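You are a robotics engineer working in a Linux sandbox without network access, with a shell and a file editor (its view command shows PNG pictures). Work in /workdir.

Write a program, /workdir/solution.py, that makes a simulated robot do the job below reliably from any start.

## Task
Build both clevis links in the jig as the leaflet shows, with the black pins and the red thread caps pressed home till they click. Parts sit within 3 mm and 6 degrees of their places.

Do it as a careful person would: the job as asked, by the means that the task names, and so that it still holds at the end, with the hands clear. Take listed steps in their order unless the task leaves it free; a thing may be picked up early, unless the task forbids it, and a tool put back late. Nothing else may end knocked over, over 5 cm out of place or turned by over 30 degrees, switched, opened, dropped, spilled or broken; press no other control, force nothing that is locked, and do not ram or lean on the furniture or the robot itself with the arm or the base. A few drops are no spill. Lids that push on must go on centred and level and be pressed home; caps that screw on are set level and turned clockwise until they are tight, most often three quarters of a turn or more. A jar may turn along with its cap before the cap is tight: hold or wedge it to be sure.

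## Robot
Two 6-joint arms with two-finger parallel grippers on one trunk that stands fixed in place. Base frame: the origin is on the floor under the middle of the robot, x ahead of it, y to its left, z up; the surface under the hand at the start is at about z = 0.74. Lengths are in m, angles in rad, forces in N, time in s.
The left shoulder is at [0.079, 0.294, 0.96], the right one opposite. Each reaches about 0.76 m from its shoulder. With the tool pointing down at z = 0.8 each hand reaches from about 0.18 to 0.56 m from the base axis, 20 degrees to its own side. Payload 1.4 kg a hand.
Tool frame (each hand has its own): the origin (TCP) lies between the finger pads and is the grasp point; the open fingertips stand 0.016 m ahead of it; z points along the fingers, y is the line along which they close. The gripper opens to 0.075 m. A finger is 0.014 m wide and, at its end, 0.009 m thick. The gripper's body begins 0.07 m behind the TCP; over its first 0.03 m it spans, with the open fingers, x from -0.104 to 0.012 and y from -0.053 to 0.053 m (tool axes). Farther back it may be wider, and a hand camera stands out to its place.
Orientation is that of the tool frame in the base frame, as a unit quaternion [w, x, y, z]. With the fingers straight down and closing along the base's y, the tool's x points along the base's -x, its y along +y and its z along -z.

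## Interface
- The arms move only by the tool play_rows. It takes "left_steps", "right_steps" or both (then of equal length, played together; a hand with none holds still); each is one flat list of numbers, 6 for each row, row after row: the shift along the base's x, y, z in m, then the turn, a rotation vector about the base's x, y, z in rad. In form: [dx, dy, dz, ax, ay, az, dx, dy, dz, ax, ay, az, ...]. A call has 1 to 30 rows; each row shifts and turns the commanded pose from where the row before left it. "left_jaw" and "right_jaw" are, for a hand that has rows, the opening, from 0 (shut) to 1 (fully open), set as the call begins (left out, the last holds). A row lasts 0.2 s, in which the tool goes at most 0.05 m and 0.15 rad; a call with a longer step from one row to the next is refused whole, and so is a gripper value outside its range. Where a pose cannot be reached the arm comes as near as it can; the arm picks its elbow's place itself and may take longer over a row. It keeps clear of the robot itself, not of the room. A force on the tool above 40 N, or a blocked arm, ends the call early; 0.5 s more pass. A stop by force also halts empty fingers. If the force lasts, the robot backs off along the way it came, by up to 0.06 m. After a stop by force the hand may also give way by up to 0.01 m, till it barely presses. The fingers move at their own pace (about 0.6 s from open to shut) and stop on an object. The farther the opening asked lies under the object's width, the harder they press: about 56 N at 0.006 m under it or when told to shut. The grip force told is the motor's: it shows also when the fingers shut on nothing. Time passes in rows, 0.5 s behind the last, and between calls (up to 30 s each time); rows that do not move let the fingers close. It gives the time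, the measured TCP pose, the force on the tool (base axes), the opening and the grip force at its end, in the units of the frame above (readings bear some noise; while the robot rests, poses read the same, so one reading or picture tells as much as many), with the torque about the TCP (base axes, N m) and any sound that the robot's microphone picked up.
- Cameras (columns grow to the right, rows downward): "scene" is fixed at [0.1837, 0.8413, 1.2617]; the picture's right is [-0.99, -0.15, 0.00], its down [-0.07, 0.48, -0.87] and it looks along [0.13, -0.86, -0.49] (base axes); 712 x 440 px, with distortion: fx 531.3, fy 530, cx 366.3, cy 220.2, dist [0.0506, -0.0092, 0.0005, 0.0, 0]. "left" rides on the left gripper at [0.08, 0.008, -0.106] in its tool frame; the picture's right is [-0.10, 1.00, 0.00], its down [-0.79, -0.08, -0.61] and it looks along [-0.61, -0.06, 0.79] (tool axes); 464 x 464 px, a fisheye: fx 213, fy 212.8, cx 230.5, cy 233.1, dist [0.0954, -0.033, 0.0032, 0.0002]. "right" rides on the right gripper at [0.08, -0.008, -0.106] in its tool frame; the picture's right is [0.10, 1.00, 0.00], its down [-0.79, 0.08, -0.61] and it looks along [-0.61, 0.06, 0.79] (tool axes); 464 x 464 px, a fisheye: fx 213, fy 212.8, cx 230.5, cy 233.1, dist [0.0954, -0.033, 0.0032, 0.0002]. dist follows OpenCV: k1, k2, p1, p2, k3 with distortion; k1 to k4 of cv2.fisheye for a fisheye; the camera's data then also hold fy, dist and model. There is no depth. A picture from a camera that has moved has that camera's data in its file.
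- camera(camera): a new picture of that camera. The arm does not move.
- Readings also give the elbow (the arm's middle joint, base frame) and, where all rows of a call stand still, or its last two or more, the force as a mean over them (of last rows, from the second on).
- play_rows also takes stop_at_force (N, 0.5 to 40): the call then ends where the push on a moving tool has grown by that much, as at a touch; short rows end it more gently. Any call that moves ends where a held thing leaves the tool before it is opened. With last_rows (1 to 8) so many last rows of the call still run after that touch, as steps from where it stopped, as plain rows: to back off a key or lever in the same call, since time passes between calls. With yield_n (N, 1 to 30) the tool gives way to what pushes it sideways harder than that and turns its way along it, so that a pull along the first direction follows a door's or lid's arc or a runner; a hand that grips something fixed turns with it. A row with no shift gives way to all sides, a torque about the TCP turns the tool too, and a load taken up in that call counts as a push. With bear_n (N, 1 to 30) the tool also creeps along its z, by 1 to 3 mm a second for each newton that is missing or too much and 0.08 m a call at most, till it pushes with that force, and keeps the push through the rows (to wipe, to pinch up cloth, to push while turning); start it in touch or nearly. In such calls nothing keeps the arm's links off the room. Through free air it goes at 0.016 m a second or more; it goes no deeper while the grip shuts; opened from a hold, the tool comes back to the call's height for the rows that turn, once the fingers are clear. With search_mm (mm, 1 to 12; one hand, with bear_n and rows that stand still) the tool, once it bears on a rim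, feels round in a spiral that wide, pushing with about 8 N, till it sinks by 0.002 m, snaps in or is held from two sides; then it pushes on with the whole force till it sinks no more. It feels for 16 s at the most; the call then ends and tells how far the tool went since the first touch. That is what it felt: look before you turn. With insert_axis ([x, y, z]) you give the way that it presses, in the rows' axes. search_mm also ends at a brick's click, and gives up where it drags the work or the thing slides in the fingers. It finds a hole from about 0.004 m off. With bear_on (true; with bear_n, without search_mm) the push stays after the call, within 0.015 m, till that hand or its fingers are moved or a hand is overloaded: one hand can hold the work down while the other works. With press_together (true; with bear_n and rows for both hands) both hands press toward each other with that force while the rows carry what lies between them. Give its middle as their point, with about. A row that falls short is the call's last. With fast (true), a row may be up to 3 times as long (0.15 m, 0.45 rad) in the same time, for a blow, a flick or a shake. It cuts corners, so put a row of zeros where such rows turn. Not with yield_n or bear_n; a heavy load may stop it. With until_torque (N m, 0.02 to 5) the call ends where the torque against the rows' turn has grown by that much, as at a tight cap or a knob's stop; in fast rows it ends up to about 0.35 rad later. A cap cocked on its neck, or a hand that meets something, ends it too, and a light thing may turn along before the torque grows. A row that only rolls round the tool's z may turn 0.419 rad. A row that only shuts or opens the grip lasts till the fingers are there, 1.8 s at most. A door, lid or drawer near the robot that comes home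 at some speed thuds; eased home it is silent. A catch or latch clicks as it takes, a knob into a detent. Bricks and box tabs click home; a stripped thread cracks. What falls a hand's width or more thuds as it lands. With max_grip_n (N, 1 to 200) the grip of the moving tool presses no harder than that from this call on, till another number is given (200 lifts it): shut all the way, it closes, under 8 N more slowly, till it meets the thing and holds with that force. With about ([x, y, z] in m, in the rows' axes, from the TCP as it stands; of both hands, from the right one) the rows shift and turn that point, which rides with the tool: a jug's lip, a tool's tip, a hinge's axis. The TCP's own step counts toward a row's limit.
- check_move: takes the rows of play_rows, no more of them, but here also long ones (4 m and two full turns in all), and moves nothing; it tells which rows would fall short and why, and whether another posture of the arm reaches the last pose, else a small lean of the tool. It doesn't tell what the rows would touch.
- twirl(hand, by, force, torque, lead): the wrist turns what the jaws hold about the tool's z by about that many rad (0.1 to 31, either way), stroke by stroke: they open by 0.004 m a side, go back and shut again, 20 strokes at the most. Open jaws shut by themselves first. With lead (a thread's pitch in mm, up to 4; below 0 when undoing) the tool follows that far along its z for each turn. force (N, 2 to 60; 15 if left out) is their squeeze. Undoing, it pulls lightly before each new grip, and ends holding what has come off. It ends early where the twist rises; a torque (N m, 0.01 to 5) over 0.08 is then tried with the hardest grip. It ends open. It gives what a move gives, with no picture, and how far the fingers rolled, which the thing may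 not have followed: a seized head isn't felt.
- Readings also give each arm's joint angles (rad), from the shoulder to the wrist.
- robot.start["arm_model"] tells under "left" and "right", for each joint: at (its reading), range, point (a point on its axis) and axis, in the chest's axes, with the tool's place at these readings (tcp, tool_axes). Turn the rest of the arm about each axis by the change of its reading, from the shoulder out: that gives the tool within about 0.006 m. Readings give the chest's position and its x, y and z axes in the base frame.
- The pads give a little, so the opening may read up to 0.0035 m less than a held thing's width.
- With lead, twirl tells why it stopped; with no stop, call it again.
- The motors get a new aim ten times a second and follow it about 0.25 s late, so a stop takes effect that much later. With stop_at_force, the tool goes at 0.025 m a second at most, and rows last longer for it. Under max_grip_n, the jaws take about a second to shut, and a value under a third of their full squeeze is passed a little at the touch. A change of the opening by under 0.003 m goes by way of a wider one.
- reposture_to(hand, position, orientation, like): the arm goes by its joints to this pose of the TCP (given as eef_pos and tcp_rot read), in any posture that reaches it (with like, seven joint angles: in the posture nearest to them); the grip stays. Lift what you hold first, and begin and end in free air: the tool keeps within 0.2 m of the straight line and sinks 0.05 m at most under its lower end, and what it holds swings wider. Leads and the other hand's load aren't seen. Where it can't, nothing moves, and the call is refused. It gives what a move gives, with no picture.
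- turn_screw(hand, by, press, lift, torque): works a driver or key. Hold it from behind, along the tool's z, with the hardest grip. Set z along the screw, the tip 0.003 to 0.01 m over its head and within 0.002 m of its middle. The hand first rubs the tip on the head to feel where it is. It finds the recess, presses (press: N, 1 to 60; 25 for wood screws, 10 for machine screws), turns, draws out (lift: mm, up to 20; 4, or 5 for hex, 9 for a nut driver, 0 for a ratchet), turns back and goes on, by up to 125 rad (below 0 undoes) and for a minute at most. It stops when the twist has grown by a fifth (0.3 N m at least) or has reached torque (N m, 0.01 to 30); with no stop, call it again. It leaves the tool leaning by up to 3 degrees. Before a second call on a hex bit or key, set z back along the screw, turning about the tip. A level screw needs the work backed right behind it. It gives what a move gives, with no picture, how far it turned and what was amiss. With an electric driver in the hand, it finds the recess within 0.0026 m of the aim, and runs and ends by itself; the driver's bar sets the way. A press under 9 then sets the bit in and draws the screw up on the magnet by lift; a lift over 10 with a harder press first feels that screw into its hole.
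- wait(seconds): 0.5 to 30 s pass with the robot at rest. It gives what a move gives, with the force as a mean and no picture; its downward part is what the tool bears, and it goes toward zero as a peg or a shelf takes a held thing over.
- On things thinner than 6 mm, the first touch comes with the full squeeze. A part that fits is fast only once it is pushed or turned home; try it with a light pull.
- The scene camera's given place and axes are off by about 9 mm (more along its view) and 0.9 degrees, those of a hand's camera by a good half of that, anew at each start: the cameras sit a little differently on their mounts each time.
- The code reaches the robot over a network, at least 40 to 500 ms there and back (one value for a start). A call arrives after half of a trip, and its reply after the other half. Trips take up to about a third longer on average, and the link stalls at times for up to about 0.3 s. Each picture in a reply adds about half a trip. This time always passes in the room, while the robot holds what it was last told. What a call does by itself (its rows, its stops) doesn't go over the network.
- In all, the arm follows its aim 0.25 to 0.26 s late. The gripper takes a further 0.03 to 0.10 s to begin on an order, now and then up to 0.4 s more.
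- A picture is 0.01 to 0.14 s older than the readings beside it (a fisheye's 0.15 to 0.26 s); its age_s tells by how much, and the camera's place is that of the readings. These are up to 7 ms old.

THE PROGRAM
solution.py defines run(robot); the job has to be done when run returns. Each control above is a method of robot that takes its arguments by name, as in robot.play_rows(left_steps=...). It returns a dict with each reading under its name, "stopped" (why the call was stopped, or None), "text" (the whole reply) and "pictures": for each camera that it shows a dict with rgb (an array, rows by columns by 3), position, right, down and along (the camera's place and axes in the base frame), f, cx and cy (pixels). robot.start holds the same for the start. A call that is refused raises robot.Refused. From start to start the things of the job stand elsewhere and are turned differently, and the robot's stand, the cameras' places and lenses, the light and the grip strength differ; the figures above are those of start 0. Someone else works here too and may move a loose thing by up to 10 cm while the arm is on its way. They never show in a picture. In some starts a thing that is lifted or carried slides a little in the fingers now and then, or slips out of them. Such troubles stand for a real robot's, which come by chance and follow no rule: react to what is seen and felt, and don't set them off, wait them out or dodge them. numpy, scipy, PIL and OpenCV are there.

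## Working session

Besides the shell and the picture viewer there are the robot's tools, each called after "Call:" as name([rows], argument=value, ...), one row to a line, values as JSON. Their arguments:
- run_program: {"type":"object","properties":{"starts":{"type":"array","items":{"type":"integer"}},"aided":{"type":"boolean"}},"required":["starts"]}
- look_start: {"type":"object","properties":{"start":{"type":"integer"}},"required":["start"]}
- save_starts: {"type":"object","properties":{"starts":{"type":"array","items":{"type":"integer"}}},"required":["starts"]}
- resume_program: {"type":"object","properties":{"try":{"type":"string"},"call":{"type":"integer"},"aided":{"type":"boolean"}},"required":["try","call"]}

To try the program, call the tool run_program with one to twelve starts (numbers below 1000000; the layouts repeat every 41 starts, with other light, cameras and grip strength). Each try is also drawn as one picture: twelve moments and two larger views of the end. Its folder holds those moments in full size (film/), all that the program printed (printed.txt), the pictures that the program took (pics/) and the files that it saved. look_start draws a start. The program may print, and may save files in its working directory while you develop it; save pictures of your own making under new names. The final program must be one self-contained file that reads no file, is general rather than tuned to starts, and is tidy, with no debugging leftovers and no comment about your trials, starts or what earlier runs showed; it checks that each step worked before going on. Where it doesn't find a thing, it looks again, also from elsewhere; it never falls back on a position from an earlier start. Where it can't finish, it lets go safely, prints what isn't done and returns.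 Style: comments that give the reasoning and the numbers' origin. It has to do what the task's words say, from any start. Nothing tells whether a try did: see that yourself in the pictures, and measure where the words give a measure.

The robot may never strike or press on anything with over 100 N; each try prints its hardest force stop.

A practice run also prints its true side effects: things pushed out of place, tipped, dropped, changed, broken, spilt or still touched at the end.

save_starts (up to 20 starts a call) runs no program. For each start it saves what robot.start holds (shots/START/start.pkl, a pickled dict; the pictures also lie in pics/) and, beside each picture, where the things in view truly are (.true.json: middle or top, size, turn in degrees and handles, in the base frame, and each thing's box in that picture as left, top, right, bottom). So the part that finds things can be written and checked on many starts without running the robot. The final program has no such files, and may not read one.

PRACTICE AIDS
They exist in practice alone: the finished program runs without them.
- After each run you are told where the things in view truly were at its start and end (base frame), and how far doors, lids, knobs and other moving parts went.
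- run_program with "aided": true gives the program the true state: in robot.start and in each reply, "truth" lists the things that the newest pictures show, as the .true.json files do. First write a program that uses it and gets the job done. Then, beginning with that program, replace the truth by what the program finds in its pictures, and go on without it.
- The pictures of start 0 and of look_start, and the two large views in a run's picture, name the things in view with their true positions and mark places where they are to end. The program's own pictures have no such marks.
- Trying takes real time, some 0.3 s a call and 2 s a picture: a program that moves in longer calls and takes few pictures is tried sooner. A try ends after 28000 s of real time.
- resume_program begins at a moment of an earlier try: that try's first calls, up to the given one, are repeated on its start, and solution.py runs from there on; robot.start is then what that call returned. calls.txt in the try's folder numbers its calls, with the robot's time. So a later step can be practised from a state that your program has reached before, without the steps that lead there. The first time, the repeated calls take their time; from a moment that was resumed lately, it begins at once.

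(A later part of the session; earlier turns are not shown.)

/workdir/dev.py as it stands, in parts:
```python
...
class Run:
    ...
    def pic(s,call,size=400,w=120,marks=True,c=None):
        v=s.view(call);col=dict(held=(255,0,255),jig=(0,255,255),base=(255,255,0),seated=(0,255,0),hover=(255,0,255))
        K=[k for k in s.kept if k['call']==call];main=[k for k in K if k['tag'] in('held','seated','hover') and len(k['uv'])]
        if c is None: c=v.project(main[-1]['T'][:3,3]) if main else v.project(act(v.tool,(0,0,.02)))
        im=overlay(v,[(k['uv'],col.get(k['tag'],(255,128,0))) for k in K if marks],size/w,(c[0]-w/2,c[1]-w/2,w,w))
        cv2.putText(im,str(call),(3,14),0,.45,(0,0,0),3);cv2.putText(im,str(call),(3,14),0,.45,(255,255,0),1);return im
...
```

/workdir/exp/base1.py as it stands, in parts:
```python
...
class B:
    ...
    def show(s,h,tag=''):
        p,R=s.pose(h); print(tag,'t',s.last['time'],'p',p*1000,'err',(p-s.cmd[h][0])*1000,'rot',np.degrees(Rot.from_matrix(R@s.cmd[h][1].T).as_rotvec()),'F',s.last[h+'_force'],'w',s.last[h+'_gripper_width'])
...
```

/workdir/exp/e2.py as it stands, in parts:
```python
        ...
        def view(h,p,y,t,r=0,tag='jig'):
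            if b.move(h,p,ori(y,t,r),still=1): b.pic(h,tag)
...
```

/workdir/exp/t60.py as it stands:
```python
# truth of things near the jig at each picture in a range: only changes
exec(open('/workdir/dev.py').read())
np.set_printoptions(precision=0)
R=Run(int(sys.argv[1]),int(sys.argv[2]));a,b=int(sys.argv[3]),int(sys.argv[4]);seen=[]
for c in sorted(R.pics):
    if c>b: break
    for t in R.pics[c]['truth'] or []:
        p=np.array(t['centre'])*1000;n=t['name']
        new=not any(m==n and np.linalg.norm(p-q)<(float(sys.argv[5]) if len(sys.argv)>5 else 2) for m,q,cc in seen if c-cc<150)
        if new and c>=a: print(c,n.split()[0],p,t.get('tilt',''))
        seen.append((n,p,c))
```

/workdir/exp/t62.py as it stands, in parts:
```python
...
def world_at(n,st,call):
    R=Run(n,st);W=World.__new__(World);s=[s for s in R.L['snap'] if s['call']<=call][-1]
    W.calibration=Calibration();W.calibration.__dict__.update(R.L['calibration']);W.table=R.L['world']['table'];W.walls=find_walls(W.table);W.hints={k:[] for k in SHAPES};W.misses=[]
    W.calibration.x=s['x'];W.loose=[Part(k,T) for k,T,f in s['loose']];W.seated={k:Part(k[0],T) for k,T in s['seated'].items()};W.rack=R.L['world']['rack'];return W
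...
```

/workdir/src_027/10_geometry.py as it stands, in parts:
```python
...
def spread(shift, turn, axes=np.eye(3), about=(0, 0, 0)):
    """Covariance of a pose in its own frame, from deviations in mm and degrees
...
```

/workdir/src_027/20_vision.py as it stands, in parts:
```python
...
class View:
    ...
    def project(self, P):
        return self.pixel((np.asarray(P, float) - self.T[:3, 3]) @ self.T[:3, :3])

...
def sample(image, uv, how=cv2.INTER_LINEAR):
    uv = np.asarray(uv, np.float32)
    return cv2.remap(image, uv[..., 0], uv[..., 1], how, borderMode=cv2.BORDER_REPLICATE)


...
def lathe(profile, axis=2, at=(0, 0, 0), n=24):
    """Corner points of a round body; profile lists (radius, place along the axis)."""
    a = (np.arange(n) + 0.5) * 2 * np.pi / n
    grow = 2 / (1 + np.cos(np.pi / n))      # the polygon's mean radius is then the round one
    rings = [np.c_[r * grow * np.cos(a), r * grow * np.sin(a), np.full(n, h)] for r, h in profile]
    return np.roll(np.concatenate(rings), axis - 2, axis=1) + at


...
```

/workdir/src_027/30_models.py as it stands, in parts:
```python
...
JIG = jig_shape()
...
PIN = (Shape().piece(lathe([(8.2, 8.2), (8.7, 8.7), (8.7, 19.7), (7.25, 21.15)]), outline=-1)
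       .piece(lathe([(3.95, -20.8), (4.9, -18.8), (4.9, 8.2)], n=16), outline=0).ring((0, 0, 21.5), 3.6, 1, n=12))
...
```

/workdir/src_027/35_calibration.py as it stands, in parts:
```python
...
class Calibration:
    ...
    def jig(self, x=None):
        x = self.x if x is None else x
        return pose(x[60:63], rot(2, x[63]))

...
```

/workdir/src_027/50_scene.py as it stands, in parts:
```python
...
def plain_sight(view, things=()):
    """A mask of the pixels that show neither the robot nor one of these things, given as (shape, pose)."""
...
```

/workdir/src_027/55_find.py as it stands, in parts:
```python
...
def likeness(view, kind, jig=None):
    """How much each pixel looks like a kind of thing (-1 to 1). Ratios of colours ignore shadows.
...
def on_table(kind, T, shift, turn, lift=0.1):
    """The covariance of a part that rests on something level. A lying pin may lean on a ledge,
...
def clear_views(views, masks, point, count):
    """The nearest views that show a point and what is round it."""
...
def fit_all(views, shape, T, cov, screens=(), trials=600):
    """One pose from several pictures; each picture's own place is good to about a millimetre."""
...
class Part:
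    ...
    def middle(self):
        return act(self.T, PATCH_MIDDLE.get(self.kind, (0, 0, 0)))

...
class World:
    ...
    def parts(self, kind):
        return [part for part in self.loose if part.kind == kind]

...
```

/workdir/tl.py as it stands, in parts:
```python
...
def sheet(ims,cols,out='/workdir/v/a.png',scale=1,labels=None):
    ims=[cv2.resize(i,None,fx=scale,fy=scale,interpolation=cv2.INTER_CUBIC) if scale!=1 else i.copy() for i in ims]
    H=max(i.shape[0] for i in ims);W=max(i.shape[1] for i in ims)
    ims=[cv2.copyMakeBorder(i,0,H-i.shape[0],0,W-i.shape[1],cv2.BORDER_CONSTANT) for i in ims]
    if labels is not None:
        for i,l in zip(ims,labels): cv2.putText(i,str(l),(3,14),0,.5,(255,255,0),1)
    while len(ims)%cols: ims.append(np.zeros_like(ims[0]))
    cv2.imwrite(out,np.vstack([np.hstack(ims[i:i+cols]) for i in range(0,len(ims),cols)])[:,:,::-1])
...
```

```bash
cd /workdir && cat src/20_vision.py src/50_scene.py
```

```text
# ---------------------------------------------------------------- pictures

class View:
    """A picture with its lens and its place T (columns: right, down, along)."""

    def __init__(self, picture):
        self.rgb = np.asarray(picture["rgb"], np.float32)
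        u, _, vt = np.linalg.svd(np.array([picture[k] for k in ("right", "down", "along")], float).T)
        self.T = pose(picture["position"], u @ vt)
        self.f = np.array([picture["f"], picture["fy"]], float)
        # The lens data count from the picture's corner, OpenCV from the first pixel's middle.
        self.c = np.array([picture["cx"], picture["cy"]], float) - 0.5
        self.k = np.array(picture["dist"], float)
        self.last_channel, self.screens = (None,), []

    def balance(self, table):
        """Scale the colours so that the table is a grey of 180, also where its red runs into the limit of 255."""
        rgb, clipped = self.rgb * (180 / table).astype(np.float32), np.clip(self.rgb / 10 - 24.2, 0, 1)
        self.rgb = rgb + clipped * (1 - clipped[..., 2:]) * (rgb.max(-1, keepdims=True) - rgb)
        self.last_channel = (None,)

    def bent(self, angle):
        s, k = angle * angle, self.k
        return 1 + s * (k[0] + s * (k[1] + s * (k[2] + s * k[3])))

    def pixel(self, P):
        """Pixels of points given in the camera's own frame."""
        r = np.hypot(P[..., 0], P[..., 1]) + 1e-12
        angle = np.minimum(np.arctan2(r, P[..., 2]), 1.6)
        return P[..., :2] * (angle * self.bent(angle) / r)[..., None] * self.f + self.c

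    def project(self, P):
        return self.pixel((np.asarray(P, float) - self.T[:3, 3]) @ self.T[:3, :3])

    def ray(self, uv):
        n = (np.asarray(uv, float) - self.c) / self.f
        r = angle = np.hypot(n[..., 0], n[..., 1]) + 1e-12
        for _ in range(8):
            angle = r / self.bent(angle)
        own = np.concatenate([n * (np.sin(angle) / r)[..., None], np.cos(angle)[..., None]], -1)
        return own @ self.T[:3, :3].T

    def on_level(self, uv, z):
        d = self.ray(uv)
        return self.T[:3, 3] + d * ((z - self.T[2, 3]) / np.minimum(d[..., 2], -1e-3))[..., None]

    def inside(self, uv, border=6):
        """The fisheye shows a disc of about 250 px radius, cut by the frame."""
        size = np.array(self.rgb.shape[1::-1])
        return ((np.linalg.norm(uv - self.c, axis=-1) < 250 - border)
                & (uv > border).all(-1) & (uv < size - 1 - border).all(-1))

    def channel(self, weights):
        """A weighted sum of the colours, and its smoothed slopes."""
        if weights != self.last_channel[0]:
            image = self.rgb @ np.array(weights, np.float32)
            soft = cv2.GaussianBlur(image, (0, 0), 0.9)
            self.last_channel = weights, image, np.dstack(np.gradient(soft)[::-1])
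        return self.last_channel[1:]


def sample(image, uv, how=cv2.INTER_LINEAR):
    uv = np.asarray(uv, np.float32)
    return cv2.remap(image, uv[..., 0], uv[..., 1], how, borderMode=cv2.BORDER_REPLICATE)


GREY = (0.33, 0.34, 0.33)


# ---------------------------------------------------------------- solid models

def box(xs, ys, zs):
    return np.array([(x, y, z) for x in xs for y in ys for z in zs], float)


def lathe(profile, axis=2, at=(0, 0, 0), n=24):
    """Corner points of a round body; profile lists (radius, place along the axis)."""
    a = (np.arange(n) + 0.5) * 2 * np.pi / n
    grow = 2 / (1 + np.cos(np.pi / n))      # the polygon's mean radius is then the round one
    rings = [np.c_[r * grow * np.cos(a), r * grow * np.sin(a), np.full(n, h)] for r, h in profile]
    return np.roll(np.concatenate(rings), axis - 2, axis=1) + at


class Shape:
    """Convex pieces (given in mm) and points on those of their edges that a camera can see.

    An edge's tone says how the shape's colour channel changes on crossing it into
    the piece: +1 rises, -1 falls, 0 either way. A plain shape shows no outline against itself."""

    def __init__(self, channel=GREY, plain=False):
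        self.channel, self.plain = channel, plain
        self.planes, self.corners, self.marks = [], [], np.zeros((0, 16))

    def piece(self, points, outline=None, top=None, gap=1.5):
        """outline: tone of the piece's silhouette; top: tone of its top face's rim."""
        points = np.asarray(points, float) * MM
        hull = ConvexHull(points)
        self.planes.append(np.unique(hull.equations.round(7), axis=0))
        self.corners.append(points[hull.vertices])
        for face, (corners, neighbours) in enumerate(zip(hull.simplices, hull.neighbors)):
            for k, other in enumerate(neighbours):
                n1, n2 = hull.equations[face, :3], hull.equations[other, :3]
                rim = top is not None and max(n1[2], n2[2]) > 0.99 and n1 @ n2 < 0.85
                if other > face and n1 @ n2 < 0.9999 and (rim or outline is not None):
                    a, b = points[np.delete(corners, k)]
                    if np.cross(n1, n2) @ (b - a) < 0:
                        a, b = b, a
                    tones = top if outline is None else outline, top if rim else np.nan
                    self.line(a, b, n1, n2, tones, gap, len(self.planes) - 1)
        return self

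    def line(self, a, b, n1, n2, tones, gap, owner):
        length = np.linalg.norm(b - a)
        count = max(1, round(length / (gap * MM)))
        rest = np.r_[(b - a) / length, n1, n2, tones, length / count, owner]
        rows = [np.r_[a + (i + 0.5) / count * (b - a), rest] for i in range(count)]
        self.marks = np.vstack([self.marks] + rows)

    def wire(self, points, facing, tone, gap=1.5):
        """An edge that is seen whenever the direction `facing` looks at the camera."""
        points = np.asarray(points, float) * MM
            self.line(a, b, facing, np.zeros(3), (tone, np.nan), gap, -1)
        return self

    def ring(self, at, radius, tone, axis=2, side=1, n=20):
        points = lathe([(radius, 0)], axis, at, n)[::side]
        return self.wire(np.vstack([points, points[:1]]), np.eye(3)[axis] * side, tone)

    def joined(self):
        """Drop the edges that lie on another piece, where pieces merge into one face."""
        for i, planes in enumerate(self.planes):
            within = (self.marks[:, :3] @ planes[:, :3].T + planes[:, 3]).max(1) < 0.02 * MM
            self.marks = self.marks[~within | np.isin(self.marks[:, 15], (i, -1))]
        return self

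    def hides(self, eye, P, grow=0.0, owner=None):
        """Which of the points P lie in or behind a piece, seen from eye."""
        hidden = np.zeros(len(P), bool)
        for i, planes in enumerate(self.planes):
            start = planes[:, :3] @ eye + planes[:, 3] - grow
            rate = (P - eye) @ planes[:, :3].T
            t = -start / np.where(np.abs(rate) < 1e-12, 1e-12, rate)
            hit = np.where(rate < 0, t, 0).max(1) < np.minimum(np.where(rate < 0, 1, t).min(1), 1)
            hidden |= hit if owner is None else hit & (owner != i)
        return hidden

    def edges(self, eye):
        """Points, directions (the piece on their left), tones and lengths of the edges seen from eye."""
        m = self.marks
        front1, front2 = (((eye - m[:, :3]) * m[:, k:k + 3]).sum(1) > 0 for k in (6, 9))
        rim = front1 & front2 & ~np.isnan(m[:, 13])
        way = np.where(np.where(rim, m[:, 8] > m[:, 11], front1), 1, -1)
        tone = np.where(rim, m[:, 13], m[:, 12])
        seen = np.flatnonzero((front1 != front2) | rim)
        beyond = np.where(self.plain & (m[seen, 15:] >= 0), 30, -0.3) * MM
        seen = seen[~self.hides(eye, m[seen, :3] + unit(m[seen, :3] - eye) * beyond, 0.0, m[seen, 15])]
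        return m[seen, :3], m[seen, 3:6] * way[seen, None], tone[seen], m[seen, 14]


# ---------------------------------------------------------------- fitting a model to a picture

class Outline:
    """The visible edges of a shape at pose T in one picture, and how they move with the pose."""

    def __init__(self, view, shape, T, screens=()):
        own = inv(view.T) @ T
        P, D, tone, length = shape.edges(inv(own)[:3, 3])
        uv = view.pixel(act(own, P))
        along = (view.pixel(act(own, P + D * 1e-4)) - uv) * 1e4
        length = length * np.linalg.norm(along, axis=1)
        keep = view.inside(uv) & (length > 0.2)
        for screen, at, grow in screens:
            keep[keep] = ~screen.hides((inv(at) @ view.T)[:3, 3], act(inv(at) @ T, P[keep]), grow)
        self.P, self.uv, self.tone = P[keep], uv[keep], tone[keep]
        self.length = np.minimum(length[keep], 4.0)
        self.normal = unit(along[keep])[:, ::-1] * (1, -1)
        self.image, self.slope = view.channel(shape.channel)
        moves = [np.tile(e, (len(self.P), 1)) for e in np.eye(3)] + [np.cross(e, self.P) for e in np.eye(3)]
        self.flow = np.stack([(view.pixel(act(own, self.P + 1e-5 * m)) - self.uv) * 1e5 for m in moves], -1)

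    def support(self, shifts):
        """For each trial shift of the pose, the share of the outline that lies on a like edge."""
        pick = slice(None, None, max(1, len(self.P) // 160))
        flow, weight = self.flow[pick], self.length[pick]
        uv = self.uv[pick] + (shifts @ flow.reshape(-1, 6).T).reshape(len(shifts), -1, 2)
        slope = sample(self.slope, uv)
        size = np.hypot(slope[..., 0], slope[..., 1])
        cosine = (slope * self.normal[pick].astype(np.float32)).sum(-1) / (size + 1e-3)
        cosine = np.where(self.tone[pick] == 0, np.abs(cosine), np.maximum(cosine * self.tone[pick], 0))
        return (cosine ** 4 * size / (size + 4)) @ weight / weight.sum()

    def offsets(self, reach):
        """How far along its normal each point has to go to the nearest strong edge, and that edge's slope."""
        d = np.arange(-reach - 1.5, reach + 1.6, 0.5)
        line = self.uv[:, None] + d[:, None] * self.normal[:, None]
        side = self.normal[:, None, ::-1] * (0.7, -0.7)
        p = sum(sample(self.image, line + s * side, cv2.INTER_CUBIC) for s in (-1, 0, 1)) / 3
        g = (p[:, 3:-1] - p[:, 1:-3]) / 2 + (p[:, 4:] - p[:, :-4]) / 4
        like = np.where(self.tone[:, None] == 0, np.abs(g), g * self.tone[:, None])
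        a, mid, b = like[:, :-2], like[:, 1:-1], like[:, 2:]
        height = np.where((mid >= a) & (mid > b), np.maximum(mid, 0), 0)
        where = d[3:-3] + np.clip(0.25 * (a - b) / np.minimum(a + b - 2 * mid, -1e-6), -0.5, 0.5)
        best = (np.sqrt(height) * np.exp(-0.5 * (where / (0.6 * reach)) ** 2)).argmax(1)
        rows = np.arange(len(best))
        return where[rows, best], height[rows, best] * np.sign(g[rows, best + 1])


class Fit:
    """A pose with its covariance; match is the share of the visible outline that was found."""

    def __init__(self, T, cov, match=0.0, length=0.0, support=0.0):
        self.T, self.cov, self.match, self.length, self.support = T, cov, match, length, support


def root(cov):
    values, vectors = np.linalg.eigh(cov)
    return vectors * np.sqrt(np.maximum(values, 0))


def search(view, shape, T, cov, screens=(), trials=1500):
    """The pose within the covariance whose outline lies best on the picture's edges."""
    outline = Outline(view, shape, T, screens)
    if len(outline.P) < 8:
        return T
    B, rng = root(cov), np.random.default_rng(0)
    x = np.vstack([np.zeros(6), rng.normal(size=(trials, 6)) * 1.3])
    # Later rounds scatter round the best trials, by about a pixel along each of the pose's ways.
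    _, pixels, ways = np.linalg.svd((outline.flow @ B).reshape(-1, 6) / np.sqrt(len(outline.P)),
                                    full_matrices=False)
    for width in (1.5, 0.8, 0.4, None):
        score = outline.support(x @ B.T) - 0.004 * (x * x).sum(1)
        best = x[np.argsort(-score)[:12]]
        if width:
            noise = rng.normal(size=(12 * 25, 6)) * np.minimum(width / (pixels + 1e-9), 0.5 * width)
            x = np.vstack([best, np.repeat(best, 25, 0) + noise @ ways])
    return T @ twist(B @ best[0])


def fit(view, shape, T, cov, screens=(), trials=1500):
    """Refine the expected pose T (with covariance cov) of a shape by the edges in one picture.

    screens lists (shape, pose, margin) of what may stand in the way, besides the robot itself."""
    screens, B = [*view.screens, *screens], root(cov)
    at = search(view, shape, T, cov, screens, trials)
    x = np.r_[np.linalg.lstsq(B, untwist(inv(T) @ at), rcond=1e-6)[0], 0, 0]
    for reach in (3.0, 2.0, 2.0):
        outline = Outline(view, shape, T @ twist(B @ x[:6]), screens)
        if outline.length.sum() < 15:
            return Fit(T, cov)
        offset, height = outline.offsets(reach)
        # Two more unknowns keep the shape's size from being taken for its distance: blur moves all edges
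        # toward their dark or bright side by some 0.2 px, and the model's size is good to about 0.25 mm.
        flow = np.einsum("ni,nij->nj", outline.normal, outline.flow)
        growth = (flow[:, :3] * outline.P).sum(1) / np.linalg.norm(shape.marks[:, :3], axis=1).max()
        J = np.c_[flow @ B, 0.2 * np.sign(height), 0.25 * MM * growth]
        offset = offset + J[:, :6] @ x[:6]
        # Edge points are good to about 0.3 px, and their errors hang together over some 8 px.
        trust = outline.length / 8 / 0.3 ** 2 * height ** 2 / (height ** 2 + 25)
        for _ in range(4):
            weight = trust / (1 + ((offset - J @ x) / (0.25 * reach)) ** 2)
            H = np.eye(8) + J.T @ (J * weight[:, None])
            x = np.linalg.solve(H, J.T @ (weight * offset))
    found = (np.abs(offset - J @ x) < 0.8) & (np.abs(height) > 2.5)
    return Fit(T @ twist(B @ x[:6]), B @ np.linalg.inv(H)[:6, :6] @ B.T,
               outline.length @ found / outline.length.sum(), outline.length.sum(),
               outline.support(np.zeros((1, 6)))[0])


def silhouette(view, shape, T):
    """A mask of the pixels that a shape covers."""
    mask = np.zeros(view.rgb.shape[:2], np.uint8)
    for corners in shape.corners:
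        # The lens bends long edges, so points between the corners are drawn too.
        points = ((corners[:, None] + corners) / 2).reshape(-1, 3) if len(corners) < 20 else corners
        hull = cv2.convexHull(np.round(view.project(act(T, points)) * 8).astype(np.int32))
        cv2.fillConvexPoly(mask, hull, 1, shift=3)
    return mask


# ---------------------------------------------------------------- the first look round

# Tool poses for the left hand (x, y, z, yaw, tilt) and its opening; the right hand mirrors them.
# Together they show the whole table within reach, and the jig with the wrist in many postures.
SURVEY = [(0.29, 0.32, 0.92, 0, -15, 0.02), (0.46, 0.31, 0.92, 0, 15, 0.075), (0.36, 0.24, 0.90, -85, 0, 0.075),
          (0.36, 0.10, 0.87, -100, 0, 0.02), (0.46, 0.12, 0.92, -20, 20, 0.075), (0.34, 0.04, 0.87, 30, -5, 0.02),
          (0.31, 0.14, 0.90, -10, -15, 0.02)]
PARKING = (0.29, 0.33, 1.08, 5, 25)


def own_side(hand, x, y, z, yaw, tilt):
    side = -MIRROR[hand]
    return pose((x, side * y, z), tool_axes(side * yaw * DEG, tilt * DEG))


def find_seat(hand, views):
    """The camera's true place on the hand, from the fingers' outlines at several openings."""
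    mount = camera_mount(hand)
    # The given place is off by some 5 mm, more along the view, and by half a degree.
    T, cov = inv(mount), spread((5, 5, 9), 0.6, mount[:3, :3], mount[:3, 3])
    for view in views:
        view.T, view.screens = np.eye(4), []
        found = fit(view, finger_outlines(view.width), T, cov, trials=3000)
        if found.match > 0.7:
            T, cov = found.T, found.cov + spread(0.1, 0.05)
    return inv(T), spread(0.3, 0.6, about=T[:3, 3])


def plain_sight(view, things=()):
    """A mask of the pixels that show neither the robot nor one of these things, given as (shape, pose)."""
    hidden = silhouette(view, gripper(view.width), view.tool)
    hidden[np.flatnonzero(hidden[:, 231])[0] + 10:] = 1
    coarse = np.dstack(np.indices(hidden.shape)[::-1])[2::4, 2::4]
    behind = SLAB.hides(view.T[:3, 3], view.T[:3, 3] + view.ray(coarse.reshape(-1, 2)), 3 * MM)
    hidden |= cv2.resize(np.uint8(behind).reshape(coarse.shape[:2]), hidden.shape[::-1])
    hidden = cv2.dilate(hidden, np.ones((5, 5), np.uint8))
    for shape, T in things:
        hidden |= silhouette(view, shape, T)
    frame = view.inside(np.dstack(np.indices(hidden.shape)[::-1]), 10)
    return np.uint8(frame & (cv2.dilate(hidden, np.ones((5, 5), np.uint8)) == 0))


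def top_view(views, images, masks, points):
    """The mean of the images at these points of the room, near cameras counting most; 0 where none sees."""
    total, weights = 0, 1e-3
    for view, image, mask in zip(views, images, masks):
        uv, ray = view.project(points), points - view.T[:3, 3]
        weight = sample(mask, uv, cv2.INTER_NEAREST) * (0.1 / (ray * ray).sum(-1)) ** 4
        total, weights = total + weight * sample(image, uv), weights + weight
    return (total / weights).astype(np.float32)


def rough_jig(views):
    """The jig's pose but for a half turn: where a dark oblong of its size lies on the bright table."""
    cell = 0.004
    xs, ys = np.arange(0.14, 0.70, cell), np.arange(-0.42, 0.46, cell)
    points = grid(xs, ys, TABLE + PLATE[2] * MM)
    dark = top_view(views, [np.clip(4 - view.rgb.mean(-1) / 30, -1, 1) for view in views],
                    [plain_sight(view) for view in views], points)
    best = (-1, None)
    local = grid(np.arange(-42, 43) * cell, np.arange(-42, 43) * cell, 0)
    for yaw in np.arange(-90, 90, 3) * DEG:
        beyond = (np.abs(local @ rot(2, yaw))[..., :2] - PLATE[:2] * MM).max(-1)
        inner, outer = (-0.02 < beyond) & (beyond < 0), (0 < beyond) & (beyond < 0.016)
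        score = cv2.filter2D(dark, -1, inner / inner.sum() - outer / outer.sum(), borderType=cv2.BORDER_CONSTANT)
        i = np.unravel_index(score.argmax(), score.shape)
        best = max(best, (score[i], pose(points[i], rot(2, yaw))), key=lambda entry: entry[0])
    return best[1]


def table_colour(views):
    """The colour of the bare table, which fills most of these pictures' upper halves."""
    pixels = np.vstack([view.rgb[40:200:4, 110:350:4].reshape(-1, 3) for view in views])
    grey = pixels.mean(1)
    return np.median(pixels[(grey > np.percentile(grey, 60)) & (grey <= np.percentile(grey, 90))], axis=0)


def place_view(calibration, view):
    view.T = calibration.camera(view.hand, view.q)
    view.tool, view.jig = calibration.tool(view.hand, view.q), None
    view.screens = [(gripper(view.width + 2 * MM), view.tool, MM), (SLAB, np.eye(4), 3 * MM)]


def sight_jig(calibration, view, screens=(), learn=True):
    """Fit the jig in a picture; if it shows well, the calibration may learn from it.
    view.jig is then the jig's pose as this picture has it, else None."""
    _, J, scatter = calibration.expect(view.hand, view.q)
    place_view(calibration, view)
    cov = J @ calibration.cov @ J.T + 3 * scatter
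    found = fit(view, JIG, calibration.jig(), cov, screens,
                trials=4000 if np.trace(cov[:3, :3]) > 1e-4 else 500)
    if found.match > 0.65 and found.length > (350 if np.trace(cov[:3, :3]) > 1e-4 else 150):
        seen = inv(view.T) @ found.T
        if learn:
            calibration.update(view.hand, view.q, seen, found.cov)
            place_view(calibration, view)
        view.jig = view.T @ seen
    return found


def sight_slab(calibration, views):
    """The jig alone leaves it open by a centimetre where it stands from the robot; the slab's edge settles that."""
    sightings = []
    for view in views:
        place_view(calibration, view)
        view.screens = view.screens[:1]
        found = fit(view, SLAB_RIM, np.eye(4), spread((8, 0, 0.5), (0, 0, 0.8), about=view.T[:3, 3]))
        if found.match > 0.7 and found.length > 100:
            points = act(inv(view.T) @ found.T, Outline(view, SLAB_RIM, found.T).P)
            sightings += [(found.match, view, points[i * len(points) // 5]) for i in (1, 4)]
    for _, view, ray in sorted(sightings, key=lambda entry: -entry[0]):
        calibration.graze(view.hand, view.q, ray)


def calibrate(calibration, views):
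    for hand in HANDS:
        calibration.set_seat(hand, *find_seat(hand, [view for view in views if view.hand == hand]))
    for view in views:
        place_view(calibration, view)
    T = rough_jig(views)
    # The nearest pictures tell which way round the jig lies: its two nests differ in length.
    views = sorted(views, key=lambda view: np.linalg.norm(view.T[:3, 3] - T[:3, 3]))
    turns = [T, T @ pose(R=rot(2, np.pi))]
    votes = [sum(fit(view, JIG, turn, spread(8, 2), trials=4000).match for view in views[:3]) for turn in turns]
    T = turns[np.argmax(votes)]
    calibration.set_jig(T)
    sightings = {hand: 0 for hand in HANDS}
    for view in views:
        sight_jig(calibration, view)
        sightings[view.hand] += view.jig is not None
    sight_slab(calibration, views)
    for view in views:
        place_view(calibration, view)
    return min(sightings.values()) >= 3
```

```bash
cd /workdir && export OMP_NUM_THREADS=1 && cat > exp/t90.py <<'E'
exec(open('/workdir/exp/t62.py').read())
R=Run(27,166);W=world_at(27,166,31);p=[p for p in W.parts('pin') if abs(p.T[1,3]-.04)<.01][0];print(p.T[:3]*1000, W.calibration.jig()[:3,3]*1000)
ims=[]
for c in (32,34,36,38):
    v=R.view(c);T=p.T.copy()
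    print(c,[ (t['name'],np.array(t['centre'])*1000) for t in v.truth if 'black' in t['name']][:4] if v.truth else None)
    near=clear_views([v],[plain_sight(v)],p.middle(),2)
    f=fit_all([v],PIN,T,on_table('pin',T,4,5),[]);pts=np.array([p.middle()])+lathe([(0.006,0)],n=8)
    col=np.mean(sample(likeness(v,'pin'),v.project(pts)[None]))
    g=fit_all([v],PIN,T,spread((1,1,.5),(3,3,0),about=(0,0,-.015)),[(JIG,W.calibration.jig(),0)])
    print(c,len(near),'m%.2f s%.2f col %.2f'%(f.match,f.support,col),'hole m%.2f s%.2f'%(g.match,g.support))
    ims.append(show(v,PIN,g.T,300,pad=2.5))
sheet(ims,4)
E
python3 exp/t90.py
```

```text
[[999.98   0.     6.36 385.63]
 [ -0.12 999.82  18.74  41.26]
 [ -6.36 -18.74 999.8  762.36]] [343.25 101.05 752.47]
32 [('black lock pin', array([421., -12., 761.])), ('black lock pin', array([ 346., -276.,  761.])), ('black lock pin', array([386.,  39., 761.]))]
32 1 m0.92 s0.67 col -0.74 hole m0.90 s0.75
34 [('black lock pin', array([421., -12., 761.])), ('black lock pin', array([ 346., -276.,  761.])), ('black lock pin', array([386.,  39., 761.]))]
34 1 m0.86 s0.64 col 0.56 hole m0.92 s0.72
36 [('black lock pin', array([421., -12., 761.])), ('black lock pin', array([ 346., -276.,  761.])), ('black lock pin', array([386.,  39., 761.]))]
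36 1 m0.86 s0.65 col 0.53 hole m0.98 s0.74
38 [('black lock pin', array([421., -12., 761.])), ('black lock pin', array([ 346., -276.,  761.])), ('black lock pin', array([386.,  39., 761.]))]
38 1 m0.86 s0.55 col 0.49 hole m0.91 s0.61
```

View /workdir/v/a.png

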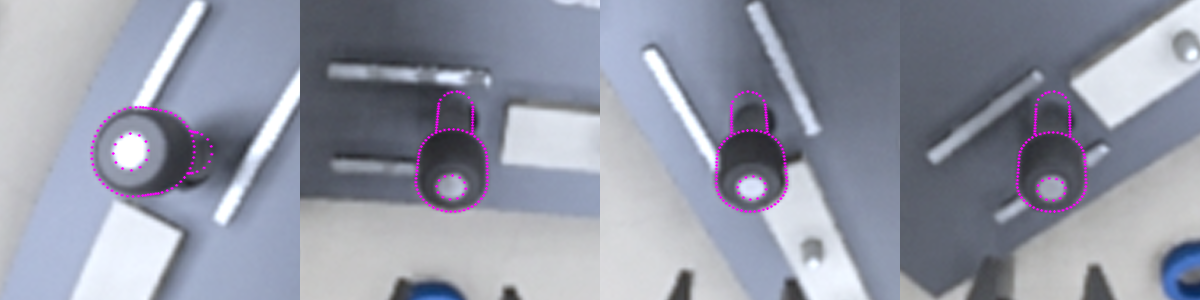

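```bash
cd /workdir && W=150 ./lg 27 166 128 330 'spot|orient|line_up|advance|rack|hover|held|jig m|base m|search|lookout' | head -70; python3 exp/t60.py 27 166 128 330 | tail -n +18 | head -30
```

```text
 131  251 TEXT ['stopped in row 10 (left hand): the force on the tool passed its limit at 40 N (the readings are from after the stop); the commanded p
 131  251 TROUBLE the left arm was stopped: stopped in row 10 (left hand): the force on the tool passed its limit at 40 N (the readings are from after
 142  280 MOVE ('blue', 'blue', 0) left cost 0.5 w18 [0.4 0.1 0.76] -3/2/-2  direct
 144  289 first [0. 0. 0. 0. 0. 0.] False
 144  289 REPLAN
 150  307 NO MOVE blue [('blue', 'blue', 0)] []
 160  344 TEXT ["left hand out of reach, approached as far as the arm can: row 7 (row 7: the arm would meet the robot's body; short by 0.001 m and 0.0
 162  347 TEXT ["left hand out of reach, approached as far as the arm can: row 2 (row 2: the arm would meet the robot's body; short by 0.01 m and 0.05
 198  487 TEXT ['stopped in row 3 (left hand): the force on the tool passed its limit at 40 N (the readings are from after the stop); the commanded po
 198  487 TROUBLE again the left arm was stopped: stopped in row 3 (left hand): the force on the tool passed its limit at 40 N (the readings are from 
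 233  628 TEXT ["left hand out of reach, approached as far as the arm can: row 16 (row 16: the arm would meet the robot's body; short by 0.011 m and 0
 243  669 TEXT ['left hand out of reach, approached as far as the arm can: row 2 (row 2: the arm is stretched; short by 0.006 m and 0.035 rad)']
 251  710 NO MOVE blue [('blue', 'blue', 0)] []
 303  968 NO MOVE blue [('blue', 'blue', 0)] []
158 blue [225. 373. 807.] 13
158 steel [280. 371. 752.] 90
158 steel [318. 351. 752.] 90
166 blue [ -2. 499.   5.] 180
```

```bash
cd /workdir && W=170 ./lg 27 193 190 395 'orient|line_up|advance|rack|jig m|base m|lookout' | head -120; python3 exp/t60.py 27 193 190 395 | tail -n +17 | head -40
```

```text
 190  360 settle [-0.92 -0.51 -2.24] 5.28
 192  365 settle [-0.35 -0.52 -0.49] 5.28
 193  366 width 18.70 20.00 [-0.13 0. 0.47 -0. -0.14 -0. ]
 195  367 held [ 0.83 0.02 0.38 -0.08 0.11 -0. ] m0.80 s0.55 l122
 197  370 held [-0.05 0.04 0.01 -0. 0.15 -0.02] m0.80 s0.64 l122
 200  374 held [-0.11 -0.01 0.08 0.21 -0.43 0.04] m0.98 s0.72 l116
 200  374 GAUGE gap -0.7 tips 5.1 dip 0.92 [ 0.55 0.15 -1.75]
 203  379 held [ 0.09 0.04 -0.03 -0.38 0.03 -0.09] m0.72 s0.62 l125
 203  379 SLID? [ 1.35 0.04 -1.2 -1.1 3.93 -0.21] m0.72>0.79 s0.62>0.63
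 205  382 held [ 0.03 0.07 -0. 0.1 -0.08 -0.01] m0.77 s0.61 l128
 207  387 press 2 [-1.12 -0.3 4.4 0.05 0.15 -0.05] []
 211  390 SEATED m0.87 s0.81 l130 [ 0.16 -0.17 0.11 0.3 -0.06 -0.01] [1.68 1.66]
 211  390 HOME ('bush', 'blue', -1)
 211  390 MOVE ('bush', 'blue', 1) right cost 24.0 w15 [0.39 0.02 0.76] 120/0/50  via [ 0.38 -0.23 0.75]
 213  404 first [-5.03 1.48 0. 0.28 -0.42 -0. ] True
 216  409 hover [ 0.08 -0.29 0.62 0.27 -0.42 -0. ] m0.58 s0.60 l119
 216  409 hover [ 1.53 -0.77 5.86 0.09 -0.6 0. ] m0.44 s0.50 l108
 216  409 REPLAN
 218  415 spot bush [396.56 23.65 748. ] c0.68 m0.75 s0.68 False
 218  415 spot pin [424.56 57.65 775. ] c0.34 m0.37 s0.27 False
 218  415 spot pin [450.56 27.65 750. ] c0.39 m0.27 s0.19 False
 218  415 spot cap [436.56 63.65 752. ] c0.38 m0.24 s0.13 False
 218  415 search bush [0.39 0.03 0.76] right ['fork', 'fork', 'fork', 'fork', 'pin', 'pin', 'pin', 'pin', 'cap', 'cap', 'cap', 'cap', 'bush']
 218  415 MOVE ('bush', 'blue', 1) left cost 1.4 w20 [0.39 0.02 0.76] -80/0/-10  direct
 221  427 first [ 1.35 -1.5 0. -0.1 0.07 -0. ] True
 224  431 hover [-0.11 -0.01 0.19 -0.12 0.07 -0. ] m0.63 s0.70 l127
 224  431 hover [ 0.86 1.11 -1.31 -0.11 0.14 0. ] m0.64 s0.54 l96
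 227  438 settle [-0.16 0.66 -0.7 ] 1.90
 228  439 width 14.50 20.00 [ 0.55 -0. 0.8 0. 0.13 0. ]
 228  439 TROUBLE the fingers did not get the bush
 233  447 spot bush [399.77 19.83 748. ] c0.68 m0.69 s0.62 False
 233  447 spot pin [427.77 37.83 775. ] c0.38 m0.38 s0.14 False
 233  447 spot pin [445.77 -0.17 750. ] c0.38 m0.44 s0.40 False
 233  447 search bush [0.39 0.02 0.76] left ['fork', 'fork', 'fork', 'fork', 'pin', 'pin', 'pin', 'pin', 'cap', 'cap', 'cap', 'cap', 'bush']
 233  447 MOVE ('bush', 'blue', 1) right cost 27.9 w15 [0.39 0.02 0.76] 100/0/50  via [ 0.38 -0.23 0.75]
 236  468 first [-6.89 2.77 0. 0.27 -0.35 -0. ] True
 239  473 hover [-0.1 -0.34 1.01 0.21 -0.42 -0. ] m0.66 s0.66 l129
 239  473 hover [ 2.31 -0.74 4.22 0.36 -0.71 0. ] m0.44 s0.50 l110
 239  473 REPLAN
 241  478 spot bush [397. 19.91 748. ] c0.73 m0.64 s0.71 False
 241  478 spot pin [427. 7.91 775. ] c0.36 m0.40 s0.21 False
 241  478 search bush [0.39 0.02 0.76] right ['fork', 'fork', 'fork', 'fork', 'pin', 'pin', 'pin', 'pin', 'cap', 'cap', 'cap', 'cap', 'bush']
 241  478 MOVE ('bush', 'blue', 1) left cost 2.6 w20 [0.39 0.02 0.76] -70/0/20  direct
 244  490 first [-0.38 -0.51 -0. -0.05 0.08 0. ] True
 247  494 hover [ 0.11 -0.03 -0.22 -0.05 0.08 -0. ] m0.60 s0.72 l123
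 247  494 hover [ 1.69 -0.85 1.13 -0.04 0.27 -0. ] m0.53 s0.46 l82
 250  500 settle [-0.26 0.27 -0.38] 1.73
 251  502 width 14.70 20.00 [ 0.45 -0. 0.24 0. 0.15 -0. ]
 251  502 TROUBLE the fingers did not get the bush
 256  509 spot bush [396.36 18.75 748. ] c0.72 m0.60 s0.71 False
 256  509 spot pin [428.36 36.75 775. ] c0.36 m0.33 s0.26 False
 256  509 spot pin [448.36 36.75 750. ] c0.39 m0.33 s0.25 False
 256  509 search bush [0.39 0.02 0.76] left ['fork', 'fork', 'fork', 'fork', 'pin', 'pin', 'pin', 'pin', 'cap', 'cap', 'cap', 'cap', 'bush']
 256  509 MOVE ('bush', 'blue', 1) left cost 2.3 w20 [0.39 0.02 0.76] -110/0/20  direct
 258  518 first [0. 0. 0. 0. 0. 0.] True
 261  522 hover [ 2. -3.04 0.47 -0.01 0.21 0. ] m0.42 s0.48 l127
 261  522 hover [ 1.21 -1.9 0.64 0.07 0.07 0. ] m0.50 s0.41 l90
 261  522 REPLAN
 263  527 spot bush [395.62 16.8 748. ] c0.72 m0.61 s0.70 False
 263  527 spot pin [429.62 36.8 775. ] c0.38 m0.36 s0.19 False
 263  527 search bush [0.39 0.02 0.76] left ['fork', 'fork', 'fork', 'fork', 'pin', 'pin', 'pin', 'pin', 'cap', 'cap', 'cap', 'cap', 'bush']
 263  527 MOVE ('bush', 'blue', 1) left cost 3.8 w20 [0.39 0.02 0.76] -80/0/20  direct
 265  534 first [ 4.74 0.67 0. -0.05 0.18 0. ] True
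 268  538 hover [ 0.21 0.14 0.44 -0.05 0.18 0. ] m0.54 s0.49 l128
 268  538 hover [-0.77 -0.44 -0.21 0.07 0.28 -0. ] m0.50 s0.44 l80
 271  545 settle [-0.43 0.27 -0.5 ] 1.88
 272  546 width 14.20 20.00 [ 0.49 -0. 0.36 0. 0.02 -0. ]
 272  546 TROUBLE the fingers did not get the bush
 277  554 spot bush [397.01 20.12 748. ] c0.70 m0.68 s0.72 False
 277  554 spot pin [283.01 -17.88 775. ] c0.30 m0.45 s0.24 True
 277  554 spot pin [449.01 -3.88 750. ] c0.36 m0.63 s0.30 False
 277  554 search bush [0.39 0.02 0.76] left ['fork', 'fork', 'fork', 'fork', 'pin', 'pin', 'pin', 'pin', 'cap', 'cap', 'cap', 'cap', 'bush']
 277  554 MOVE ('bush', 'blue', 1) left cost 3.1 w20 [0.39 0.02 0.76] -80/0/0  direct
 279  562 first [-0.3 -2.12 -0. -0.06 0.06 -0. ] True
 282  566 hover [ 0.08 0.03 -0.23 -0.07 0.06 -0. ] m0.67 s0.72 l133
 282  566 hover [ 1.26 0.76 -2.28 0.03 0.17 -0. ] m0.64 s0.61 l94
 285  572 settle [ 0.52 -0.2 -2.22] 1.73
 287  576 settle [-0.44 0.47 -1.7 ] 1.73
 288  578 width 14.50 20.00 [ 0.55 -0. 1.7 0. 0.09 0. ]
 288  578 TROUBLE the fingers did not get the bush
 293  586 spot bush [403.38 18.56 748. ] c0.69 m0.66 s0.75 False
 293  586 spot pin [425.38 34.56 775. ] c0.39 m0.30 s0.17 False
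 293  586 spot pin [443.38 -3.44 750. ] c0.37 m0.50 s0.38 False
 293  586 search bush [0.39 0.02 0.76] left ['fork', 'fork', 'fork', 'fork', 'pin', 'pin', 'pin', 'pin', 'cap', 'cap', 'cap', 'cap', 'bush']
 293  586 MOVE ('bush', 'blue', 1) left cost 4.0 w20 [0.39 0.02 0.76] -70/0/-10  direct
 295  593 first [-1.19 -2.86 -0. -0.1 0.12 0. ] True
 298  598 hover [ 0.01 -0.01 -0.04 -0.11 0.11 0. ] m0.78 s0.78 l127
 298  598 hover [ 1.81 0.4 -0.79 -0.17 0.14 0. ] m0.64 s0.64 l112
 301  604 settle [-0.34 0.82 -0.07] 2.68
 302  605 width 18.20 20.00 [ 0.86 -0. 0.22 0. 0.12 -0. ]
 304  607 held [ 1.45 -0.27 0.92 0.31 0.34 0.06] m0.61 s0.51 l108
 306  612 held [ 0.16 -0.04 0.04 -0.12 -0.29 -0.01] m0.44 s0.53 l108
 306  612 SLID? [ 0.84 -0.68 -0.89 1.49 12.14 -0.1 ] m0.44>0.47 s0.53>0.58
 309  615 held [ 1.19 0.04 0.68 -0.18 -0.24 -0.02] m0.51 s0.43 l84
 309  615 SLID? [ 0.57 -0.16 0.38 1.13 14.93 0.23] m0.51>0.75 s0.43>0.51
 309  615 GAUGE gap -3.5 tips 4.1 dip 0.92 [-0.27 -0.12 -2.8 ]
 313  622 settle [0.4 0.21 0.22] 5.00
 314  624 REGRIP [ 1.89 0. 17.1 ] 13.90
 317  626 held [ 2.08 -0.22 1. -0.03 0.87 -0.03] m0.62 s0.66 l101
 317  626 GAUGE gap 2.3 tips 8.1 dip 0.80 [-0.57 -0.15 2.36]
 320  632 held [ 0.12 0.1 0.04 0.13 -0.35 0.02] m0.49 s0.53 l96
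 320  632 SLID? [ 3.53 0.43 -1.61 -1.81 16.03 0.35] m0.49>0.57 s0.53>0.56
 321  635 BLOCKED [-0.22 -1.85 6.85] [ 0.33 -0.94 -0. ]
 324  639 held [ 0.23 -0.17 0.15 0.22 -0.26 -0.06] m0.36 s0.59 l97
 324  639 SLID? [ 2.48 0.51 0.38 -2.38 5.25 0.44] m0.36>0.62 s0.59>0.58
 326  643 held [-0.01 -0.14 -0.01 0.07 -0.17 -0.04] m0.60 s0.54 l97
 326  643 SLID? [ 1.37 -0.31 -1.99 1.31 1.07 -0.09] m0.60>0.62 s0.54>0.54
 328  646 held [-0.49 0.03 -0.09 -0.18 -0.26 -0. ] m0.39 s0.51 l95
 328  646 SLID? [ 3.7 0.33 -1.86 -1.63 15.51 0.3 ] m0.39>0.63 s0.51>0.55
 330  650 held [-0.59 0.14 -0.17 -0.19 -1.08 0.1 ] m0.62 s0.51 l99
 331  652 BLOCKED [0.83 0.68 7.37] [ 0.31 -0.95 -0. ]
 334  657 held [ 0.01 -0.08 0.05 0.08 -0.01 -0.05] m0.62 s0.53 l101
 336  660 held [ 0.06 0. -0.05 -0.04 -0.12 0.02] m0.62 s0.49 l102
 337  663 BLOCKED [-0.13 0.78 7.18] [ 0.29 -0.96 -0. ]
 340  667 held [-0.12 -0.03 -0. 0.06 0.08 -0.03] m0.63 s0.51 l101
 342  670 held [-0.12 0.06 0.01 -0.14 -0.19 0.07] m0.69 s0.49 l101
 344  674 held [ 0.06 0.06 0.04 -0.01 0.02 0.01] m0.66 s0.49 l99
 346  677 held [ 0.12 -0.06 -0.05 0.03 0.15 -0.04] m0.58 s0.50 l101
 346  677 SLID? [-1.14 -0.05 1.1 -0.82 -6.46 0.08] m0.58>0.69 s0.50>0.55
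 347  680 BLOCKED [ 0.55 -1.16 7.38] [ 0.28 -0.96 -0. ]
354 bronze [388. 159. 782.] 150
366 bronze [388. 161. 774.] 152
391 bronze [391. 163. 773.] 180
```

```bash
cd /workdir && export OMP_NUM_THREADS=1 && cat src/30_models.py | sed -n 1,118p; cat > exp/t91.py <<'E'
exec(open('/workdir/exp/t62.py').read())
R=Run(27,193);ims=[]
for c in (213,216,218,221,224,233,241,256,263,293):
    v=R.view(c);t=[t for t in v.truth if 'bronze' in t['name'] and abs(t['centre'][1]-.02)<.02]
    print(c,[(np.array(u['centre'])*1000,{k:u[k] for k in u if k not in('centre','name','box')}) for u in t])
    ims.append(R.pic(c,240,60,False,v.project(np.array([.395,.02,.758]))))
sheet(ims,5)
E
python3 exp/t91.py
```

```text
# ---------------------------------------------------------------- the gripper, the jig and the parts
# All sizes are in mm and were measured from hand camera pictures.

def camera_mount(hand):
    """The camera's place in the tool frame, as the robot's data give it."""
    m = MIRROR[hand]
    axes = np.array([[0, 1, 0], [-0.7918, 0, -0.6108], [-0.6108, 0, 0.7918]]).T
    return pose((0.08, -0.008 * m, -0.106), rot(2, -5.7 * DEG * m) @ axes)


def finger_outlines(opening):
    """The edges of both fingers that the hand's own camera sees against the table."""
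    rim = np.array([(5.7, 21.3, -44), (5.5, 15.7, -30), (6.8, 8.2, -15), (5.4, 6.0, -2), (6, 2.7, 15.5),
                    (6, 0.6, 16), (5.5, 0, 16), (-4, 0, 16), (-5.4, 0, 15), (-16.5, 0.2, 5),
                    (-29.4, 0.9, -10), (-42.7, 1.9, -25)]) + (0, opening / MM / 2, 0)
    shape = Shape()
    for side in (1, -1):
        shape.wire((rim * (1, side, 1))[::side], (0.6, 0, -0.8), -1)
    return shape


def gripper(opening):
    """The fingers and the body as solids, for what they hide from the camera."""
    tip = np.vstack([box((-5, 6), (0, 2.7), (16,)), box((-33, 6.5), (0, 8.4), (-15,))])
    base = np.vstack([box((-33, 6.5), (0, 8.4), (-15,)), box((-60, 6), (0,), (-40,)), box((-60, 6), (24,), (-48,)),
                      box((-70, 12), (-20, 24), (-62,))])
    shape = Shape().piece(box((-104, 12), (-55, 55), (-100, -58)))
    for side in (1, -1):
        for piece in (tip, base):
            shape.piece((piece + (0, opening / MM / 2, 0)) * (1, side, 1))
    return shape


# The slab that carries the arms; from behind its front edge a camera cannot see the table's near end.
SLAB = Shape().piece(box((-200, 162), (-420, 420), (800, 867)))
SLAB_FOOT = np.array([163.7, 0, 859.8])         # on the lower edge of its front
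SLAB_RIM = Shape().wire([SLAB_FOOT + (0, 400, 0), SLAB_FOOT - (0, 400, 0)], UP, -1, gap=3)

# The jig's frame lies in the middle of the plate's top, x toward the long nest.
PLATE = np.array([70.2, 138.2, 12.0])
NESTS = {"blue": (40, 60, 16), "green": (-40, 48, 9)}       # x of the nest, y of its holes and of its pegs
SADDLE = 6.5


def jig_shape():
    shape = Shape().piece(box((-PLATE[0], PLATE[0]), (-PLATE[1], PLATE[1]), (-11.1, 0)), outline=-1, gap=5)
    for x, hole, peg in NESTS.values():
        shape.piece(box((x - 8.9, x + 8.9), (13.5 - hole, hole - 13.5), (0, SADDLE)), top=1, gap=3)
        for end in (1, -1):
            shape.piece(lathe([(3.7, SADDLE), (3.7, 12.7), (1.6, 15.8)], at=(x, end * peg, 0), n=8))
            shape.ring((x, end * hole, 0), 6.1, 0, n=10)
            for side in (1, -1):
                shape.piece(box((x + side * 12.9, x + side * 16.3), (end * (hole - 7.7), end * (hole + 33.7)),
                                (0, 3.9)), top=1, gap=3)
    return shape


JIG = jig_shape()
# All that is not the plate's plain top: the saddles, pegs and rails, and the holes.
FITTINGS = Shape()
FITTINGS.corners = JIG.corners[1:] + [lathe([(7, 0)], at=(x, end * hole, 0), n=10) * MM
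                                      for x, hole, _ in NESTS.values() for end in (1, -1)]

# The rack's frame lies on the table under the middle of its row of caps, x toward its tall block.
CRADLES = [pose((0, y * MM, 14 * MM), rot(1, -np.pi / 2)) for y in (-60, -20, 20, 60)]
WARM = (1, 0, -1)


def rack_shape():
    shape = Shape(WARM).piece(box((-22.4, 74), (-85, 85), (0, 6)), outline=1, gap=5)
    shape.piece(box((38, 74), (-85, 85), (6, 29)), outline=1, gap=5).joined()
    # Each cap lies between two ribs, 3 mm high. Fingers that catch them lift the whole rack, so 1.5 mm are added.
    for cradle, side in product(CRADLES, (1, -1)):
        shape.piece(box((-11, 11), cradle[1, 3] / MM + side * np.array([8.3, 9.5]), (6, 10.5)))
    return shape


RACK = rack_shape()


def bar_shape(nest, channel):
    """x runs along the bar."""
    _, hole, peg = NESTS[nest]
    shape = Shape(channel).piece(box((-hole, hole), (-8.75, 8.75), (-4.3, 4.3)), outline=1, top=0, gap=2.5)
    for end in (1, -1):
        shape.piece(lathe([(12.6, -4.3), (12.6, 4.3)], at=(end * hole, 0, 0)), outline=1, top=0)
        for side in (1, -1):
            shape.ring((end * hole, 0, side * 4.3), 8.3, -1, side=side, n=16)
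            shape.ring((end * peg, 0, side * 4.3), 3.9, -1, side=side, n=10)
    return shape.joined()


def fork_shape():
    """The origin lies between the ears' holes, x runs toward the stud and z along the holes."""
    a = np.linspace(90, 270, 11) * DEG
    ear = np.vstack([12.25 * np.c_[np.cos(a), np.sin(a)], [(18.8, -12.25), (18.8, 12.25)]])
    shape = Shape().piece(box((18.8, 28.55), (-12.25, 12.25), (-11.9, 11.9)), outline=0, top=0)
    for side in (1, -1):
        shape.piece([(x, y, side * z) for x, y in ear for z in (6.8, 11.9)], outline=0, top=0)
        shape.ring((0, 0, side * 11.9), 5.05, 0, side=side, n=14)
    shape.piece(lathe([(8.9, 28.55), (8.9, 34.1), (7.9, 35.1)], axis=0, n=16), outline=0)
    return shape.piece(lathe([(5.75, 35.1), (5.75, 56.35), (4.55, 57.55)], axis=0, n=16), outline=0).joined()


# The round parts have their origin in the middle, and go in along their -z.
ROUND = ("bush", "pin", "cap")
BUSH = (Shape(WARM, plain=True).piece(lathe([(10, 4.1), (10, 5.5)]), outline=1)
        .piece(lathe([(6.4, -4.4), (7.4, -3.4), (7.4, 4.1)]), outline=1)
        .ring((0, 0, 5.5), 5.15, -1, n=16).ring((0, 0, -4.4), 5.15, -1, side=-1, n=16))
PIN = (Shape().piece(lathe([(8.2, 8.2), (8.7, 8.7), (8.7, 19.7), (7.25, 21.15)]), outline=-1)
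       .piece(lathe([(3.95, -20.8), (4.9, -18.8), (4.9, 8.2)], n=16), outline=0).ring((0, 0, 21.5), 3.6, 1, n=12))
CAP = (Shape((1, -1, 0)).piece(lathe([(8.23, -10.85), (8.23, 9.45), (6.85, 10.85)]), outline=1)
       .ring((0, 0, -10.85), 5.9, -1, side=-1, n=14))
FORK = fork_shape()
SHAPES = {"blue": bar_shape("blue", (-1, 0, 1)), "green": bar_shape("green", (-0.7, 1, -0.3)),
          "bush": BUSH, "fork": FORK, "pin": PIN, "cap": CAP}
213 [(array([391.,  20., 760.]), {'size': [0.02, 0.019, 0.011], 'yaw': 47.0, 'tilt': 165, 'foot_top_z': [0.751, 0.769]})]
216 [(array([391.,  20., 760.]), {'size': [0.02, 0.019, 0.011], 'yaw': 47.0, 'tilt': 165, 'foot_top_z': [0.751, 0.769]})]
218 [(array([391.,  20., 760.]), {'size': [0.02, 0.019, 0.011], 'yaw': 47.0, 'tilt': 165, 'foot_top_z': [0.751, 0.769]})]
221 [(array([391.,  20., 760.]), {'size': [0.02, 0.019, 0.011], 'yaw': 47.0, 'tilt': 165, 'foot_top_z': [0.751, 0.769]})]
224 [(array([391.,  20., 760.]), {'size': [0.02, 0.019, 0.011], 'yaw': 47.0, 'tilt': 165, 'foot_top_z': [0.751, 0.769]})]
233 [(array([391.,  17., 760.]), {'size': [0.02, 0.019, 0.011], 'yaw': 53.0, 'tilt': 165, 'foot_top_z': [0.751, 0.769]})]
241 [(array([391.,  17., 760.]), {'size': [0.02, 0.019, 0.011], 'yaw': 53.0, 'tilt': 165, 'foot_top_z': [0.751, 0.769]})]
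256 [(array([389.,  17., 759.]), {'size': [0.02, 0.019, 0.011], 'yaw': 50.0, 'tilt': 167, 'foot_top_z': [0.751, 0.768]})]
263 [(array([389.,  17., 759.]), {'size': [0.02, 0.019, 0.011], 'yaw': 50.0, 'tilt': 167, 'foot_top_z': [0.751, 0.768]})]
293 [(array([394.,  17., 760.]), {'size': [0.02, 0.019, 0.011], 'yaw': 61.0, 'tilt': 161, 'foot_top_z': [0.751, 0.77]})]
```

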